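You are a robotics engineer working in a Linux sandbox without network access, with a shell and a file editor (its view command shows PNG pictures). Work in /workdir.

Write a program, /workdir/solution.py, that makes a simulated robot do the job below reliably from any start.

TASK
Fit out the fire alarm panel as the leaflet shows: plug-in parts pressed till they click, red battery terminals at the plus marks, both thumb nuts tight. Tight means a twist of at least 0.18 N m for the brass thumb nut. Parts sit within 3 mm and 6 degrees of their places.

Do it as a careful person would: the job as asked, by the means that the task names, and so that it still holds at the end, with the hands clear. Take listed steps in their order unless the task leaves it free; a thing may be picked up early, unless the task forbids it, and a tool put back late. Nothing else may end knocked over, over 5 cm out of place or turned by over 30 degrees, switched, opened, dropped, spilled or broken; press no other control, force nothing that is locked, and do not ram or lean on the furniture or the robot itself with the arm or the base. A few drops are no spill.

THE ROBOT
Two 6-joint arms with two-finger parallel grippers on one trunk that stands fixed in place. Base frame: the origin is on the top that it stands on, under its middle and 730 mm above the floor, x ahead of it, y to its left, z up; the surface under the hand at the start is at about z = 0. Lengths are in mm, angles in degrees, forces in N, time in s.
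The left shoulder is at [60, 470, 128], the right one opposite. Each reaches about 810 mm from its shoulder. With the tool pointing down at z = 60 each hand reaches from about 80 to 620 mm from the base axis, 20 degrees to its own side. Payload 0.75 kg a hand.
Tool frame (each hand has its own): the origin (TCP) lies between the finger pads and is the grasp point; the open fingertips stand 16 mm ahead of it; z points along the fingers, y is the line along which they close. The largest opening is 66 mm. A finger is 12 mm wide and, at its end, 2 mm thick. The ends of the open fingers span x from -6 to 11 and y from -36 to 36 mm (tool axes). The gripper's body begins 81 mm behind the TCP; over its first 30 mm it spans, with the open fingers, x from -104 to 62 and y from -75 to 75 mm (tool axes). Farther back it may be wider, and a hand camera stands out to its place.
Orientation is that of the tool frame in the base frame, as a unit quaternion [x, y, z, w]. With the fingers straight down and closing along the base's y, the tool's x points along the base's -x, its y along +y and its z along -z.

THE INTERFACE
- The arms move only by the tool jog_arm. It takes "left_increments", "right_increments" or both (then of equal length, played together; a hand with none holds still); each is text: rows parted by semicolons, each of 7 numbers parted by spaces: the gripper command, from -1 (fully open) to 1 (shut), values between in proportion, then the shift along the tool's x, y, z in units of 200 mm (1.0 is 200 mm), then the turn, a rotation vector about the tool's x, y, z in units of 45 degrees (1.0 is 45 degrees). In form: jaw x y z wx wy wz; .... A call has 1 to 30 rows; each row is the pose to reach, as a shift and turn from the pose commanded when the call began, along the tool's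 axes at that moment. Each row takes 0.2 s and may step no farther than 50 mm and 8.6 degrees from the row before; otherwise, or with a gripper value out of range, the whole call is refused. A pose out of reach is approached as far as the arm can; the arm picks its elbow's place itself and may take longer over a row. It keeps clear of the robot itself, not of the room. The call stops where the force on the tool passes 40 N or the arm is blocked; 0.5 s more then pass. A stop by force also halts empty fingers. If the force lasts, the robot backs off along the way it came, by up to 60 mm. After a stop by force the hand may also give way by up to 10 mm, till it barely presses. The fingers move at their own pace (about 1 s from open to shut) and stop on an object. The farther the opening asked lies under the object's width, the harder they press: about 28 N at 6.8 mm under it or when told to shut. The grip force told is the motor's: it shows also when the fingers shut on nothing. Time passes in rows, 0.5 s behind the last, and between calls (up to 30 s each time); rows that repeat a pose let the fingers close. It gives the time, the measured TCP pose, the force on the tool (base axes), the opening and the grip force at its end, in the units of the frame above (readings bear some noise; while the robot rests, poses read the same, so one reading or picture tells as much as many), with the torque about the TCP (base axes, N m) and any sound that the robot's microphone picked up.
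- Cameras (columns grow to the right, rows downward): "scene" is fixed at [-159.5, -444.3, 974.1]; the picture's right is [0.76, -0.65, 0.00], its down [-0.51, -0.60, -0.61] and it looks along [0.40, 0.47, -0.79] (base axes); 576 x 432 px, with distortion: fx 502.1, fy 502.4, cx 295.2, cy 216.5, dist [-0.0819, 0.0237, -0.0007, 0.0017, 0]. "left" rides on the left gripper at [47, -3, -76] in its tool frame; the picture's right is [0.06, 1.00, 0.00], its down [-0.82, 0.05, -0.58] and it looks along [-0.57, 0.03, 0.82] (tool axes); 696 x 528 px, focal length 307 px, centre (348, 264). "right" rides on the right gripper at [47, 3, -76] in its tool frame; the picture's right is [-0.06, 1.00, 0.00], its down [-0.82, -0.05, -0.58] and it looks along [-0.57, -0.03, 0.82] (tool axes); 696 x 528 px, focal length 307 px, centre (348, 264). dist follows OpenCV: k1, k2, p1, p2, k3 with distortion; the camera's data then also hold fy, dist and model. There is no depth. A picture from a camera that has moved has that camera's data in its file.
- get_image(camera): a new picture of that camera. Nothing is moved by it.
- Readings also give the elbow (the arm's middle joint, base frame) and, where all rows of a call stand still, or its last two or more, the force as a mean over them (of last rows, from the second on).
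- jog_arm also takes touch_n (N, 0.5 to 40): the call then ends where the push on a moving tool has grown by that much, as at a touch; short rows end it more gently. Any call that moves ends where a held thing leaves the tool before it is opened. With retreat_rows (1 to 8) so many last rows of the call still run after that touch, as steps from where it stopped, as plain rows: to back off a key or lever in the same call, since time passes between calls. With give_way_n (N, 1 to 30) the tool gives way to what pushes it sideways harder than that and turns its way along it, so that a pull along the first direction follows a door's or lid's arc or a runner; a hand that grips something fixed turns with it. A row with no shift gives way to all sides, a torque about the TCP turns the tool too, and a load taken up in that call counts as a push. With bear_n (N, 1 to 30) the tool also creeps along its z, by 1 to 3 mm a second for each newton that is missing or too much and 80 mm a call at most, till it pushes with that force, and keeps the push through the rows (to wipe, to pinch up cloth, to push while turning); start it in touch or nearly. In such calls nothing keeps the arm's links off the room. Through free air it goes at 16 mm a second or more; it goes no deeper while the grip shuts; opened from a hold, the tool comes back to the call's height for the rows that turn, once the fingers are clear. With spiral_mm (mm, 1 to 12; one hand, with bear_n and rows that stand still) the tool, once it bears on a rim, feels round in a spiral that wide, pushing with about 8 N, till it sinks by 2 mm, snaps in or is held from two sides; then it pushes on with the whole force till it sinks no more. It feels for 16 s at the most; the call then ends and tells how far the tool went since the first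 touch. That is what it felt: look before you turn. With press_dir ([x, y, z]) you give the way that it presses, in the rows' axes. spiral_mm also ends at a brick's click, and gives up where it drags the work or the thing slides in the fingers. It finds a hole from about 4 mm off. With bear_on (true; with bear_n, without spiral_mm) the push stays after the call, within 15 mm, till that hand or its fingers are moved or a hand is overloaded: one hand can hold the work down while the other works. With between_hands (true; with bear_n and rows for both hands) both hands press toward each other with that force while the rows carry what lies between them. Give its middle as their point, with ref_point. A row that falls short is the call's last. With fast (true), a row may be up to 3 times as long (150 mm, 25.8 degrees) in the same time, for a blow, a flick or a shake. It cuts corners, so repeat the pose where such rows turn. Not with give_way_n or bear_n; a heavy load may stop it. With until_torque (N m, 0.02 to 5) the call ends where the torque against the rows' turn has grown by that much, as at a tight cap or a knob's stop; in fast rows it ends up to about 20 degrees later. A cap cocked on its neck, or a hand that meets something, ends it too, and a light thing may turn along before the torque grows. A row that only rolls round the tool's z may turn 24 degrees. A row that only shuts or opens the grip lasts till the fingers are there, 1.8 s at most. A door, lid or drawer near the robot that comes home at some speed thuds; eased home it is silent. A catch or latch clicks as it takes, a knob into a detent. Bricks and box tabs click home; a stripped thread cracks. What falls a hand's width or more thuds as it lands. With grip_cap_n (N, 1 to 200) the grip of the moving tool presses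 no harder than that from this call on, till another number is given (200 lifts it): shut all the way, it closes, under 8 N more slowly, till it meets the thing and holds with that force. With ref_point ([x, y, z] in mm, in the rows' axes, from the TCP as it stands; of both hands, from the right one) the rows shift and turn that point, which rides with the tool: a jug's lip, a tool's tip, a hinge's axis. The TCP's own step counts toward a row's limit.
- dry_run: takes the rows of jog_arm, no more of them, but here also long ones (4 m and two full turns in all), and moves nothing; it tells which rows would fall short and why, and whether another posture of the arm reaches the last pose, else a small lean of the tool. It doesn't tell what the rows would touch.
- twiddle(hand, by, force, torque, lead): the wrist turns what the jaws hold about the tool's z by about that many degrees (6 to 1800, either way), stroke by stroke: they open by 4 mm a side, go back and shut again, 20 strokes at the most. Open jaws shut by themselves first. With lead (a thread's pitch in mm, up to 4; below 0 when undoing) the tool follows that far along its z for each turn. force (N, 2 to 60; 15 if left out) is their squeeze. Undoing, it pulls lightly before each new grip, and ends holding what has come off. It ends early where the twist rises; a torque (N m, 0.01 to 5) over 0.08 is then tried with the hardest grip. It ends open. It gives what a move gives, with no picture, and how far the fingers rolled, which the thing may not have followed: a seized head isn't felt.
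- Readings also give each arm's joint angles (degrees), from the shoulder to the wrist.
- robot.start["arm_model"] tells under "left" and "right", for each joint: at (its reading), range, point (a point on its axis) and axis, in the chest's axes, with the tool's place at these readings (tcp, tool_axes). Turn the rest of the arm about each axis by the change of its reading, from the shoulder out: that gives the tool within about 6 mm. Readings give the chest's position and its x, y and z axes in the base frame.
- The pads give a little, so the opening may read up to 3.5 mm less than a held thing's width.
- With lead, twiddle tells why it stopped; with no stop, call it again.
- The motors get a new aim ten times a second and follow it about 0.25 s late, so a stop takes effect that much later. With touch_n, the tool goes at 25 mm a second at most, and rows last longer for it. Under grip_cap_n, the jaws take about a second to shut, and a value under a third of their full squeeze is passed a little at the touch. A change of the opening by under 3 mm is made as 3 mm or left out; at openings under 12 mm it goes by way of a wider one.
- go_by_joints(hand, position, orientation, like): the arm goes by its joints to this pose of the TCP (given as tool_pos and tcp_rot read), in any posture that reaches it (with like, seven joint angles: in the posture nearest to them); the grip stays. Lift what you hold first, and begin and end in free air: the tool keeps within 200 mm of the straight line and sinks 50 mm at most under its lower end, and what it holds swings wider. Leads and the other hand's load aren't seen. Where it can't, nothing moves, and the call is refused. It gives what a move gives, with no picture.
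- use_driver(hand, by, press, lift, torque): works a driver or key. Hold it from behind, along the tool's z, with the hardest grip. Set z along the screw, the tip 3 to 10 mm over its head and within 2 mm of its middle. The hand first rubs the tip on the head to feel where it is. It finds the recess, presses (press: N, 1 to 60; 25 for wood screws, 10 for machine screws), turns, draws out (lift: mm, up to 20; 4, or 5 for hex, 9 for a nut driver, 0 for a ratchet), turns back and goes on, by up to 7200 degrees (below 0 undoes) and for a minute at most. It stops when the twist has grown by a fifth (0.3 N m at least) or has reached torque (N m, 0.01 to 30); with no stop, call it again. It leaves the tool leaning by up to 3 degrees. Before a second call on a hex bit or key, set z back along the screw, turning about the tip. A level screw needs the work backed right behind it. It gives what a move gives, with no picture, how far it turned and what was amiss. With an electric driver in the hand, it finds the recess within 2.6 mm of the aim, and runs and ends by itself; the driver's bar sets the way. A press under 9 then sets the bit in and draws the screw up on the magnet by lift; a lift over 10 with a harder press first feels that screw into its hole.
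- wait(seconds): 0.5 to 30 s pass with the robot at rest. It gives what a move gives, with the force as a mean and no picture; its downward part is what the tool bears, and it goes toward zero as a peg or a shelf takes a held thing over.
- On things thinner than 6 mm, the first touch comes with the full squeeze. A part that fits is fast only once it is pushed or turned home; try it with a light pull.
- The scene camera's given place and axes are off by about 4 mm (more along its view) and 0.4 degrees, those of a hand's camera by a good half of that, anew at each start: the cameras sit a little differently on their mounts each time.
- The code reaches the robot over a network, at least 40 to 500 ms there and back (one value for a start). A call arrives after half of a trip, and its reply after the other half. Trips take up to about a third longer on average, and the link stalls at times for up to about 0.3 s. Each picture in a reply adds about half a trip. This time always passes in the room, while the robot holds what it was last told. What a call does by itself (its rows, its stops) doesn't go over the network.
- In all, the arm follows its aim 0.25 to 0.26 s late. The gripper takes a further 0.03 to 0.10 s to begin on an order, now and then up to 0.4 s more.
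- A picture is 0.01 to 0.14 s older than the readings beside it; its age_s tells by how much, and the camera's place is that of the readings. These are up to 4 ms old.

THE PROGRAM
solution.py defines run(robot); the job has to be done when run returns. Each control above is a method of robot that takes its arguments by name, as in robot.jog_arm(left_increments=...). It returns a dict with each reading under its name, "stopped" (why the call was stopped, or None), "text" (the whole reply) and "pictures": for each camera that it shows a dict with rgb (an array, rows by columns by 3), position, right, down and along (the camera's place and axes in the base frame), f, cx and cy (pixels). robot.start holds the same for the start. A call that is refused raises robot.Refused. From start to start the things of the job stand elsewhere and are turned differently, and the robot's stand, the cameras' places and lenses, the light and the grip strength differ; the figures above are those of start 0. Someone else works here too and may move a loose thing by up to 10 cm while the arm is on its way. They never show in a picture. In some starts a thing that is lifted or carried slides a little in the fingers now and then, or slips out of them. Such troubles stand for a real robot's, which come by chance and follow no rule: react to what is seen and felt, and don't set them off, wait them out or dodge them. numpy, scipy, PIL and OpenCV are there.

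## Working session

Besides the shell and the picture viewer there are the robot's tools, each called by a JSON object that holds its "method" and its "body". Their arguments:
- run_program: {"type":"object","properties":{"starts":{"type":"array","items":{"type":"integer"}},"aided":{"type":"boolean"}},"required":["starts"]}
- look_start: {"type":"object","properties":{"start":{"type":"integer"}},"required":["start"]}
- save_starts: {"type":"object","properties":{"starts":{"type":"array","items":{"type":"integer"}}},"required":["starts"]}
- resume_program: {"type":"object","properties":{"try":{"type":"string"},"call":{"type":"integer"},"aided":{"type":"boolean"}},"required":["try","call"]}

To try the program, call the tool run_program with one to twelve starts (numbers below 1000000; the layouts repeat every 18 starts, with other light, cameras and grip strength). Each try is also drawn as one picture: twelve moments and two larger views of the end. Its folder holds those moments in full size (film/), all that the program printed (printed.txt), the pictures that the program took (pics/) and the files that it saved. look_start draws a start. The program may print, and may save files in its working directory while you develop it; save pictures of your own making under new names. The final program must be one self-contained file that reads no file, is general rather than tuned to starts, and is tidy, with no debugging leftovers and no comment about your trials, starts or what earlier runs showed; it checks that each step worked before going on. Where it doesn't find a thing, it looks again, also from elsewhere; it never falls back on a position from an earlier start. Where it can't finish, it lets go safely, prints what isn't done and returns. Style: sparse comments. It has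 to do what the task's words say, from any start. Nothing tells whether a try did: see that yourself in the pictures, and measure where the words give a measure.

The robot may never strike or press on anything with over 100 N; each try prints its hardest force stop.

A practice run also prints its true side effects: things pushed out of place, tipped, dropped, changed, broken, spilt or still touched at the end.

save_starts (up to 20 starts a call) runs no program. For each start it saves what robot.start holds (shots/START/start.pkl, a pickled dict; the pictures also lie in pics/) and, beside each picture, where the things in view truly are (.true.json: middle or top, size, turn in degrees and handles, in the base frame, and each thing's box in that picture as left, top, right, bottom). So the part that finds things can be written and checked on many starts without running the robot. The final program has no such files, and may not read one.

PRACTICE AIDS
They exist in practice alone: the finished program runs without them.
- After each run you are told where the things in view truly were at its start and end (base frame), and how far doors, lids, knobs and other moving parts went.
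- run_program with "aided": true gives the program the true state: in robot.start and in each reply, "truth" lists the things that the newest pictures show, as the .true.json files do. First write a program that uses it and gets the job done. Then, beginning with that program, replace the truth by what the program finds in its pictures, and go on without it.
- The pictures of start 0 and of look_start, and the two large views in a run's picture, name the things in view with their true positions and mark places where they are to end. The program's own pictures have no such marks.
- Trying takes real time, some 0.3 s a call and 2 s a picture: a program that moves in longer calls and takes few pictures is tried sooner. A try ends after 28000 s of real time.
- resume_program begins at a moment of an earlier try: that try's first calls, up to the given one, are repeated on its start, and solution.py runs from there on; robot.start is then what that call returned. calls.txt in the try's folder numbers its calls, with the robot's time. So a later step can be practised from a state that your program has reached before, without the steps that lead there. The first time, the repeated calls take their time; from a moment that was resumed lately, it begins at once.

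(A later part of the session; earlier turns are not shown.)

```bash
cd /workdir && wc -l src/*.py dev/*.py && ls
```

```text
   130 src/00_geometry.py
   139 src/10_things.py
   230 src/20_edges.py
   157 src/25_detect.py
    96 src/27_held.py
   138 src/28_askew.py
   360 src/30_arm.py
   152 src/40_world.py
   245 src/50_plan.py
   124 src/60_setup.py
   106 src/65_nut.py
   460 src/70_job.py
    20 dev/a12.py
    61 dev/base.py
    59 dev/bundle.py
    29 dev/data.py
    24 dev/drops.py
    97 dev/edge0.py
    24 dev/fake.py
    37 dev/fitfinger.py
    48 dev/fitmisc.py
    48 dev/fitpanel.py
    34 dev/fitparts.py
    11 dev/full.py
    45 dev/main_drop.py
    21 dev/main_dyn.py
    23 dev/main_elbow.py
    14 dev/main_lab.py
     8 dev/main_part.py
    18 dev/main_stiff.py
    15 dev/main_survey.py
    29 dev/main_toss.py
     9 dev/mm.py
    18 dev/mont.py
    16 dev/replay.py
    14 dev/sheet.py
    27 dev/show.py
     2 dev/sub.py
    13 dev/t1.py
    24 dev/t2.py
    15 dev/t3.py
    38 dev/t4.py
    24 dev/t5.py
    26 dev/t_askew.py
    14 dev/t_askplan.py
    22 dev/t_cal.py
    14 dev/t_coverz.py
    34 dev/t_det.py
    21 dev/t_hover.py
    16 dev/t_hover2.py
    20 dev/t_hover3.py
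    14 dev/t_inhand.py
    33 dev/t_plan.py
    32 dev/t_smoke.py
    24 dev/t_world.py
    14 dev/util.py
  3486 total
__pycache__
dev
old
pics
runs
shots
solution.py
src
start0
```

```bash
cd /workdir && cat src/70_job.py
```

```text
# ---------------------------------------------------------------- the job

# How far above its place a part meets what guides it, if that is no socket.
GUIDES = {BATTERY: BLOCK_TOP - FLOOR_TOP, BAR: STUD_TOP - FLOOR_TOP - BATTERY_TOP,
          NUT: STUD_TOP - FLOOR_TOP - BATTERY_TOP - BAR_THICKNESS}


def snap(j): DBG.setdefault('snaps', []).append(dict(time=DBG['time'], q=[a.q for a in j.arms], things=[(KINDS.index(t.kind), t.pose, t.fitted) for t in j.world.things], held=j.held))  # DBG
class Job(Bench):
    def __init__(self, robot):
        super().__init__(robot)
        self.world, self.held, self.lifted = None, None, None
        self.failed, self.nuts, self.latched, self.lost = [], [], {}, {}

    def travel(self, arm, goal, opening=None, load=None):
        """Moves through free air; the other arm gets out of the way first."""
        other = self.arms[1 - self.arms.index(arm)]
        if size(offset(other.tool(), other.rest_pose())[:3]) > 25:
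            self.travel(other, other.rest_pose(), 66)
        box = load and Thing(load.kind, inv(arm.tool()) @ load.pose).box()
        path = Sweep(arm, self.world.space(arm, load), max(arm.gap, opening or 0), box, 5).way(goal)
        arm.opening = arm.opening if opening is None else opening
        arm.follow(path)

    def survey(self, done, near=None, pictures=24):
        """Looks the table over, most thoroughly near that place, till done() holds."""
        (x0, y0), (x1, y1) = WORK_AREA
        cells = np.array(list(itertools.product(np.arange(x0 + 70, x1 - 40, 35.0), np.arange(y0 + 25, y1 - 25, 35.0), [10.0])))
        cells = cells[Space(self.world.fixed).clearance(cells) > 8]
        wish = np.ones(len(cells)) if near is None else 0.1 + 10 * np.exp(-((cells - near) ** 2).sum(1) / 110 ** 2)
        while self.unread and not done():
            self.world.take_in(self.unread[0])
            wish[self.covers(self.unread.pop(0), cells)] *= 0.15
        stands = []
        for arm in self.arms if not done() else ():
            sweep, view = Sweep(arm, self.world.space(arm), 66, extra=10), self.blanks[arm]
            for x, y, yaw in itertools.product((170, 290, 410, 500), range(-100, 521, 120), range(-135, 181, 45)):
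                T = arm.base @ pointing((x, -arm.sign * y, 170), yaw, -15)
                if arm.margin(T) > 3 and sweep.room(arm.aim(T)) > 1.3:
                    view.camera = T @ view.mount
                    stands.append((arm, T, self.covers(view, cells)))
        for _ in range(pictures):
            if done():
                break
            gains = [wish[seen].sum() / (1 + size(arm.aim(T) - arm.q) / 400) for arm, T, seen in stands]
            arm, T, seen = stands.pop(int(np.argmax(gains)))
            log('survey', arm.side, T[:3, 3], '%.1f' % max(gains), [k.name for k in self.world.missing()])  # DBG
            try:
                self.travel(arm, T, 66)
            except Trouble as trouble:
                print(trouble)
                continue
            self.world.take_in(arm.look())
            wish[seen] *= 0.15

    def views_round(self, place, distance):
        """Pictures of a place from three sides."""
        stands, views = {}, []
        for arm in self.arms:
            sweep = Sweep(arm, self.world.space(arm), 66, extra=10)
            poses = [arm.viewing(place, distance, yaw, lean, 160) for yaw in range(0, 360, 30) for lean in (-25, -12, 0)]
            stands[arm] = [T for T in poses if T[2, 3] > 90 and arm.margin(T) > 3 and sweep.room(arm.aim(T)) > 1.3]
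        arm = max(self.arms, key=lambda arm: len(stands[arm]) - size(arm.tool()[:3, 3] - place) / 100)
        for _ in range(min(3, len(stands[arm]))):
            self.travel(arm, max(stands[arm], key=lambda T: -size(arm.aim(T) - arm.q) / 8 + min(
                (size((T @ arm.mount())[:3, 3] - view.eye) for view in views), default=0)), 66)
            views.append(arm.look())
            views[-1].camera = inv(self.correction(views[-1])) @ views[-1].camera
            DBG['pics'][-1]['final'] = views[-1].camera  # DBG
        return views

    def look_askew(self, kind, place):
        """Looks for a fallen part that doesn't lie flat on the table: first from afar, then closely."""
        world, thing = self.world, None
        for distance in (250, 180 + kind.extent[0] / 2, 200 + kind.extent[0] / 2):
            try:
                views = self.views_round(place, distance)
            except Trouble as trouble:
                print(trouble)
                views = []
            world.things = [other for other in world.things if other is not thing]
            before, thing = thing, find_askew(views, kind, place, world.solids())
            if not thing:
                return
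            world.things.append(thing)
            if before and thing.quality > 0.7 and size(thing.centre - place) < 40:
                return
            place = thing.centre
        world.things.remove(thing)

    def look_for(self, kind):
        def found():
            return kind not in self.world.missing()

        near = self.lost.pop(kind, None)
        if near is not None:
            self.survey(found, near, 3)
            if not found():
                self.look_askew(kind, near + [0, 0, 15])
        self.survey(found, near)
        for y in (80, -80):
            if not found():
                self.look_askew(kind, np.array([0, y, 15.0]))

    def forget(self, thing, place):
        """The part has to be looked for again, first near that place."""
        self.world.things = [other for other in self.world.things if other is not thing]
        self.lost[thing.kind] = place * [1, 1, 0]

    def covers(self, view, cells):
        around = cells[:, None] + np.c_[circle(0, 0, 44, 4), np.zeros(4)]
        close = np.linalg.norm(cells - view.eye, axis=1) < 360
        return close & view.shows(around).all(1) & view.sees(cells, self.world.backdrop)

    def pinpoint(self, view, thing, plan):
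        """The pose of the part under the hand, if it is still there and the fingers have room."""
        world, before, centre = self.world, thing.pose, thing.centre
        seen = recognise(view, thing, world.solids(thing))
        log('   hover', view.index, seen and '%.2f' % seen.quality, seen and offset(seen.pose, before))  # DBG
        if seen:
            thing.lay(seen.pose)
        else:
            self.forget(thing, centre)
        world.take_in(view, thing)
        if not seen or size(seen.centre - centre) > 7 or size(offset(seen.pose, before)[3:]) > 45:
            raise Trouble('the %s is not where it was' % thing.kind.name)
        if Sweep(plan.arm, world.space(plan.arm, thing), plan.opening).room(plan.arm.aim(thing.pose @ plan.grip)) < 0.3:
            raise Trouble('there is no room for the fingers at the %s' % thing.kind.name)
        return seen.pose

    def take(self, thing, plan):
        arm = plan.arm
        self.travel(arm, thing.pose @ plan.grip @ shift(z=-BACK_OFF), plan.opening)
        view = arm.look()
        seen = self.correction(view) @ thing.pose if thing.askew else self.pinpoint(view, thing, plan)
        goal = seen @ plan.grip
        miss = arm.settle(goal, 1.5, 2, by=[goal @ shift(z=-16)])
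        log('   at grip', miss, arm.force)  # DBG
        if size(miss[:3] * [1, 1, 0.6]) > 4:
            raise Trouble('the hand does not get to the %s' % thing.kind.name)
        arm.set_jaws(0, grip_cap_n=FULL_GRIP)
        log('   gap', arm.gap, plan.width)  # DBG
        if not -5 < arm.gap - plan.width < 3:
            arm.set_jaws(plan.opening)
            raise Trouble('the %s was not gripped well' % thing.kind.name)
        self.held, self.lifted = self.gripped(inv(arm.tool()) @ seen, plan), None
        arm.slide(shift(z=LIFT) @ arm.tool())

    @staticmethod
    def gripped(before, plan):
        """The fingers centre a part and square it up; the rest stays as it was."""
        change = offset(before @ plan.grip, np.eye(4)) * [1, 0, 1, 0, 1, 0]
        return nudge(np.eye(4), change) @ inv(plan.grip)

    def bring(self, thing, plan, height):
        thing.pose = plan.arm.tool() @ self.held
        self.travel(plan.arm, shift(z=height) @ plan.goal @ inv(self.held), load=thing)

    def see_grip(self, view, thing, plan):
        """Measures how the part sits between the fingers, unless it looks as it did over the plain table."""
        if view.gap < plan.width - 5:
            raise Trouble('the %s has left the fingers' % thing.kind.name)
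        if self.lifted:
            before, self.held = self.lifted
            if sits_alike(before, view, thing.kind, self.held):
                log('   alike', view.index)  # DBG
                return
        held, sure = in_fingers(view, thing.kind, self.held)
        log('   in hand', view.index, '%.2f' % sure, offset(held, self.held), '%.2f' % DBG['held'][0])  # DBG
        DBG['pics'][view.index].update(held=(KINDS.index(thing.kind), held), guess=self.held)  # DBG
        if sure > (0.3 if thing.kind is COVER else 0.45):
            self.held = held

    def put_down(self, thing, plan):
        arm = plan.arm
        self.bring(thing, plan, LIFT)
        self.see_grip(arm.look(), thing, plan)
        miss = arm.settle(shift(z=4) @ plan.goal @ inv(self.held), 2.5, 2)
        if arm.force[2] < 7:
            if size(miss[:3]) > 9:
                raise Trouble('the %s does not get down to the table' % thing.kind.name)
            down, depth = arm.fine(arm.aimed)[1], np.clip(4.8 - miss[2], 1, 9)
            arm.steer([(arm.aimed + z * down, arm.slack, 0) for z in np.linspace(0, depth, int(depth / 1.6) + 2)[1:]])
        log('   put', offset(arm.tool() @ self.held, plan.goal), arm.force)  # DBG
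        arm.ease()
        thing.lay(plan.goal)
        arm.let_go(plan.opening)

    def correction(self, view):
        """Where the panel seems to stand in this view."""
        model = Model(self.world.panel + [s for thing in self.world.things if thing.fitted for s in thing.solids()])
        fit = self.sight_panel(view, model, 0.54)
        return fit.pose if fit else np.eye(4)

    def line_up(self, thing, plan):
        """Where the place is for this arm, by a picture that shows the held part over it."""
        view = plan.arm.look()
        self.see_grip(view, thing, plan)
        view.free &= ~view.covered(Thing(thing.kind, view.tool @ self.held).solids(), 4)
        return self.correction(view) @ plan.goal

    def misfit(self, arm, seat):
        return offset(arm.tool() @ self.held, seat)

    def enter(self, arm, kind, seat, attempt):
        """Sets the part into its guide; where it catches on the rim, the hand feels for the way in."""
        guide, drop = GUIDES.get(kind, SOCKET_DEPTH), 1.8 if kind is NUT else 3.2
        arm.clicked = False
        arm.settle(shift(z=guide + 3) @ seat @ inv(self.held), 0.8, 2)
        log('   above', self.misfit(arm, seat), arm.force)  # DBG
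        arm.bear(5, [STILL] * int(5 + guide / 2))
        log('   bears', self.misfit(arm, seat), arm.force, 'SNAP' * arm.clicked)  # DBG
        if (attempt or self.misfit(arm, seat)[2] > guide - drop) and not arm.clicked:
            arm.bear(5, [STILL] * 3, spiral_mm=2)
            log('   SPIRAL', self.misfit(arm, seat), arm.force, 'SNAP' * arm.clicked)  # DBG
        return arm.clicked or self.misfit(arm, seat)[2] < guide + (3 if kind is NUT else attempt - 1.8)

    def press_home(self, arm, seat):
        for force in (11, 15, 19, 23, 27, 30, 33):
            heard = arm.clicked
            arm.push(max(force, 15 * heard))
            log('   press', force, self.misfit(arm, seat), arm.force, 'SNAP' * arm.clicked)  # DBG
            if heard or self.misfit(arm, seat)[2] < -5:
                break
        return arm.clicked

    def set_home(self, thing, plan, seat):
        """For a part that only stands in its place."""
        arm = plan.arm
        for force in (7, 9):
            arm.push(force)
            log('   press', force, self.misfit(arm, seat), arm.force, 'SNAP' * arm.clicked)  # DBG
        arm.ease()
        miss = self.misfit(arm, self.line_up(thing, plan))
        log('   SET', thing.kind.name, miss, self.misfit(arm, seat))  # DBG
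        return miss[2] < 3.5 and size(miss[3:]) < 4

    def make_fast(self, thing, plan, seat):
        if thing.kind in (BATTERY, BAR):
            return self.set_home(thing, plan, seat)
        if thing.kind is not NUT:
            return self.press_home(plan.arm, seat)
        plan.arm.ease()
        nut = Nut(thing, plan, shift(*self.misfit(plan.arm, seat)[:2] / 2) @ seat)
        if nut.start():
            self.nuts.append(nut)
        return nut in self.nuts

    def install(self, thing, plan):
        arm, kind = plan.arm, thing.kind
        high = 13 + (BLOCK_TOP + FUSE['brown'].extent[2] - BOARD_TOP if kind is COVER else GUIDES.get(kind, SOCKET_DEPTH))
        view = arm.look()
        self.see_grip(view, thing, plan)
        self.lifted = view, self.held
        self.bring(thing, plan, high)
        for attempt in range(4):
            seat = self.line_up(thing, plan)
            goal = seat @ inv(self.held)
            room = Sweep(arm, self.world.space(arm, thing), plan.width).room(arm.aim(shift(z=1.5) @ plan.goal @ inv(self.held)))
            if arm.margin(goal) < -4 or size(offset(arm.reachable(goal), goal)) > 2.5 or room < 0.4:
                log('   sits', arm.margin(goal), offset(arm.reachable(goal), goal), room)  # DBG
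                raise Trouble('the %s sits badly in the fingers' % kind.name)
            if self.enter(arm, kind, seat, attempt) and self.make_fast(thing, plan, seat):
                break
            log('   AGAIN', kind.name)  # DBG
            arm.ease()
            arm.slide(shift(z=high - self.misfit(arm, seat)[2]) @ arm.tool())
            arm.follow([arm.aim(arm.reachable(shift(z=high) @ goal))])
        else:
            raise Trouble('the %s does not go into its place' % kind.name)
        thing.pose, thing.fitted = plan.goal, True
        if arm.clicked:
            self.latched[thing] = plan
        if kind is not NUT:
            arm.ease()
            arm.let_go(self.opening_at(thing, plan))

    def opening_at(self, thing, plan):
        """How far the fingers can open beside a part in its place."""
        space, q = self.world.space(plan.arm, thing), plan.arm.aim(shift(z=1) @ plan.goal @ plan.grip)
        return next((gap for gap in (plan.width + 14, plan.width + 10) if Sweep(plan.arm, space, gap).room(q) > 1),
                    plan.width + (6 if thing.kind.foot else 9))

    def press_again(self, thing):
        """Returns whether this was the part that had come undone."""
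        plan = self.latched[thing]
        arm, opening = plan.arm, self.opening_at(thing, plan)
        self.travel(arm, plan.goal @ plan.grip @ shift(z=-BACK_OFF), opening)
        view = arm.look()
        seat = self.correction(view) @ plan.goal
        seen = confirm(view, thing.kind, seat, self.world.solids(thing), 3)
        log('MEND', thing.kind.name, view.index, DBG['conf'][:3])  # DBG
        if not seen:
            del self.latched[thing]
            self.forget(thing, thing.centre)
            return True
        goal, arm.clicked = shift(z=1) @ seat @ plan.grip, False
        arm.settle(goal, 1.5, 2, by=[goal @ shift(z=-16)])
        arm.set_jaws(0, grip_cap_n=FULL_GRIP)
        try:
            self.held = inv(arm.tool()) @ seat
            return self.press_home(arm, seat)
        finally:
            arm.ease()
            arm.let_go(opening)

    def mend(self):
        """A pop tells of a latch that has come undone. Returns whether a part has left its place for good."""
        places, count = np.array(self.left.pops + self.right.pops).reshape(-1, 3), len(self.latched)
        self.left.pops, self.right.pops = [], []
        near = {thing: np.linalg.norm(places - thing.centre, axis=1).min(initial=1e3) for thing in self.latched}
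        for thing in sorted(near, key=near.get)[:4]:
            try:
                if near[thing] > 110 or self.press_again(thing):
                    break
            except Trouble as trouble:
                print(trouble)
        return len(self.latched) < count

    def recover(self, thing, plan, before):
        """Frees the hand after a mishap; a part that it still holds goes back to where it was."""
        arm = plan.arm
        if arm.clicked and plan.final:
            thing.pose, thing.fitted = plan.goal, True
        for attempt in range(5):
            try:
                if arm.holds(plan.width) and not thing.fitted and attempt > 1:
                    arm.bear(3, [STILL] * 25)
                elif arm.holds(plan.width) and not thing.fitted:
                    arm.ease()
                    arm.slide(shift(z=LIFT) @ arm.tool())
                    return self.put_down(thing, plan._replace(goal=before))
                if arm.opening == 0 and not thing.fitted:
                    self.forget(thing, arm.tool()[:3, 3])
                    log('LOST', thing.kind.name, arm.tool()[:3, 3], arm.force)  # DBG
                if arm.opening == 0 and (thing.fitted or arm.holds(plan.width)):
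                    arm.set_jaws(plan.width + 8)
                if arm.tool()[2, 3] < STUD_TOP + 40:
                    arm.slide(arm.tool() @ shift(z=-BACK_OFF))
                arm.opening = plan.opening
                return None
            except Trouble as trouble:
                log('TROUBLE in recover', trouble)  # DBG
        raise Trouble('the %s hand does not get free' % arm.side)

    def choose(self, kind, seat):
        """The next part to move and the plan for it: one of this kind, or else a neighbour that is in its way."""
        world = self.world
        for care, thing in itertools.product((1, 0.6, 0.3), (thing for thing in world.things if thing.askew)):
            plan = Planner(world, thing, seat if thing.kind is kind else dict(SEATS)[thing.kind], self.failed, care).plan()
            if plan:
                return thing, plan
        things = sorted(world.loose(kind), key=lambda thing: size(thing.centre - seat[:3, 3]) - 500 * (thing.up == UPRIGHT))
        for care, thing in itertools.product((1, 0.6), things):
            plan = Planner(world, thing, seat, self.failed, care).plan()
            if plan:
                return thing, plan
        place = things[0].centre
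        for other in sorted(world.loose(), key=lambda other: size(other.centre - place)):
            if other.kind is not kind and size(other.centre - place) < 75 + other.kind.extent[0] / 2:
                plan = Planner(world, other, dict(SEATS)[other.kind], self.failed, 0.8).clear_away(place)
                if plan:
                    return other, plan
        return things[0], None

    def fit(self, kind, seat):
        for _ in range(20):
            for lost in list(self.lost) or [kind] * (not self.world.loose(kind)):
                self.look_for(lost)
            if not self.world.loose(kind):
                raise Trouble('the %s was not found' % kind.name)
            snap(self)  # DBG
            thing, plan = self.choose(kind, seat)
            if not plan:
                print('No hand can take the %s as it seems to lie; looking again.' % kind.name)
                self.forget(thing, thing.centre)
                continue
            before, plan.arm.clicked = thing.pose, False
            log('PLAN', thing.kind.name, plan.arm.side, 'cost %.1f' % plan.cost, plan.width, plan.opening, thing.centre, thing.up, '->', plan.goal[:3, 3], plan.final, plan.arm.aim(thing.pose @ plan.grip).round(), plan.arm.aim(plan.goal @ plan.grip).round())  # DBG
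            try:
                self.take(thing, plan)
                (self.install if plan.final else self.put_down)(thing, plan)
            except Trouble as trouble:
                log('TROUBLE', trouble); snap(self)  # DBG
                print('Trying again because %s.' % trouble)
                self.failed.append((plan.arm, before @ plan.grip))
                self.recover(thing, plan, plan.goal if thing.askew else before)
                if thing.askew and thing in self.world.things:
                    self.forget(thing, thing.centre)
            if thing.fitted and kind is NUT:
                self.run_down(self.nuts[-1])
            if self.mend() or thing.fitted:
                return
        raise Trouble('the %s could not be fitted' % kind.name)

    def run_down(self, nut):
        """The first nut stops just short of the bar, or it would lever the bar's other end off its stud."""
        arm, turns = nut.plan.arm, FREE_TURNS if len(self.nuts) < len(STUDS) else 2 * FREE_TURNS
        for _ in range(3):
            nut.run(turns)
            self.held, self.lifted = inv(arm.tool()) @ shift(z=1) @ nut.seat, None
            height = self.misfit(arm, self.line_up(nut.thing, nut.plan))[2]
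            log('   NUTSEEN', height, nut.turns)  # DBG
            if height < 3:
                return nut.let_go()
            turns = nut.turns + (height - 2) / PITCH
        raise Trouble('the thumb nut does not go down its stud')

    def tighten(self):
        """Tightens the nuts in turn, till one is found still tight after the other's turn."""
        for visit in range(8):
            nut = self.nuts[visit % len(self.nuts)]
            self.travel(nut.plan.arm, nut.grip(-100) @ shift(z=-BACK_OFF), nut.opening)
            turned = nut.tighten()
            nut.let_go()
            if visit >= len(self.nuts) and turned < 30:
                return
        raise Trouble('the thumb nuts do not stay tight')

    def open_seats(self):
        taken = [thing.pose[:3, 3] for thing in (self.world.things if self.world else ()) if thing.fitted]
        return [(kind, seat) for kind, seat in SEATS if all(size(place - seat[:3, 3]) > 1 for place in taken)]

    def begin(self):
        views = self.calibrate()
        self.unread, self.blanks = views, {view.arm: copy.copy(view) for view in views}
        self.world = World(self.arms, find_leaflet(views))
        self.survey(lambda: not self.world.missing())
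        self.unread = []

    def stand_clear(self):
        """Sets down whatever is still held, and takes both hands away."""
        for arm in sorted(self.arms, key=lambda arm: arm.tool()[2, 3]) if self.world else ():
            for _ in range(3):
                try:
                    if arm.holds(11):
                        arm.bear(3, [STILL] * 25)
                        arm.let_go(arm.gap + 10)
                    if size(offset(arm.tool(), arm.rest_pose())[:3]) > 25:
                        self.travel(arm, arm.rest_pose(), 66)
                    break
                except Trouble as trouble:
                    print(trouble)


def run(robot):
    job = Job(robot)
    try:
        job.begin()
        for _ in range(len(SEATS) + 6):
            if job.open_seats():
                job.fit(*job.open_seats()[0])
        if job.open_seats():
            raise Trouble('parts keep coming undone')
        job.tighten()
        print('The panel is fitted out.')
    except Trouble as trouble:
        steps = ['fit the ' + kind.name for kind, _ in job.open_seats()] + ['tighten the thumb nuts']
        print('Stopped because %s. Not done: %s.' % (trouble, '; '.join(steps)))
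    job.stand_clear()
```

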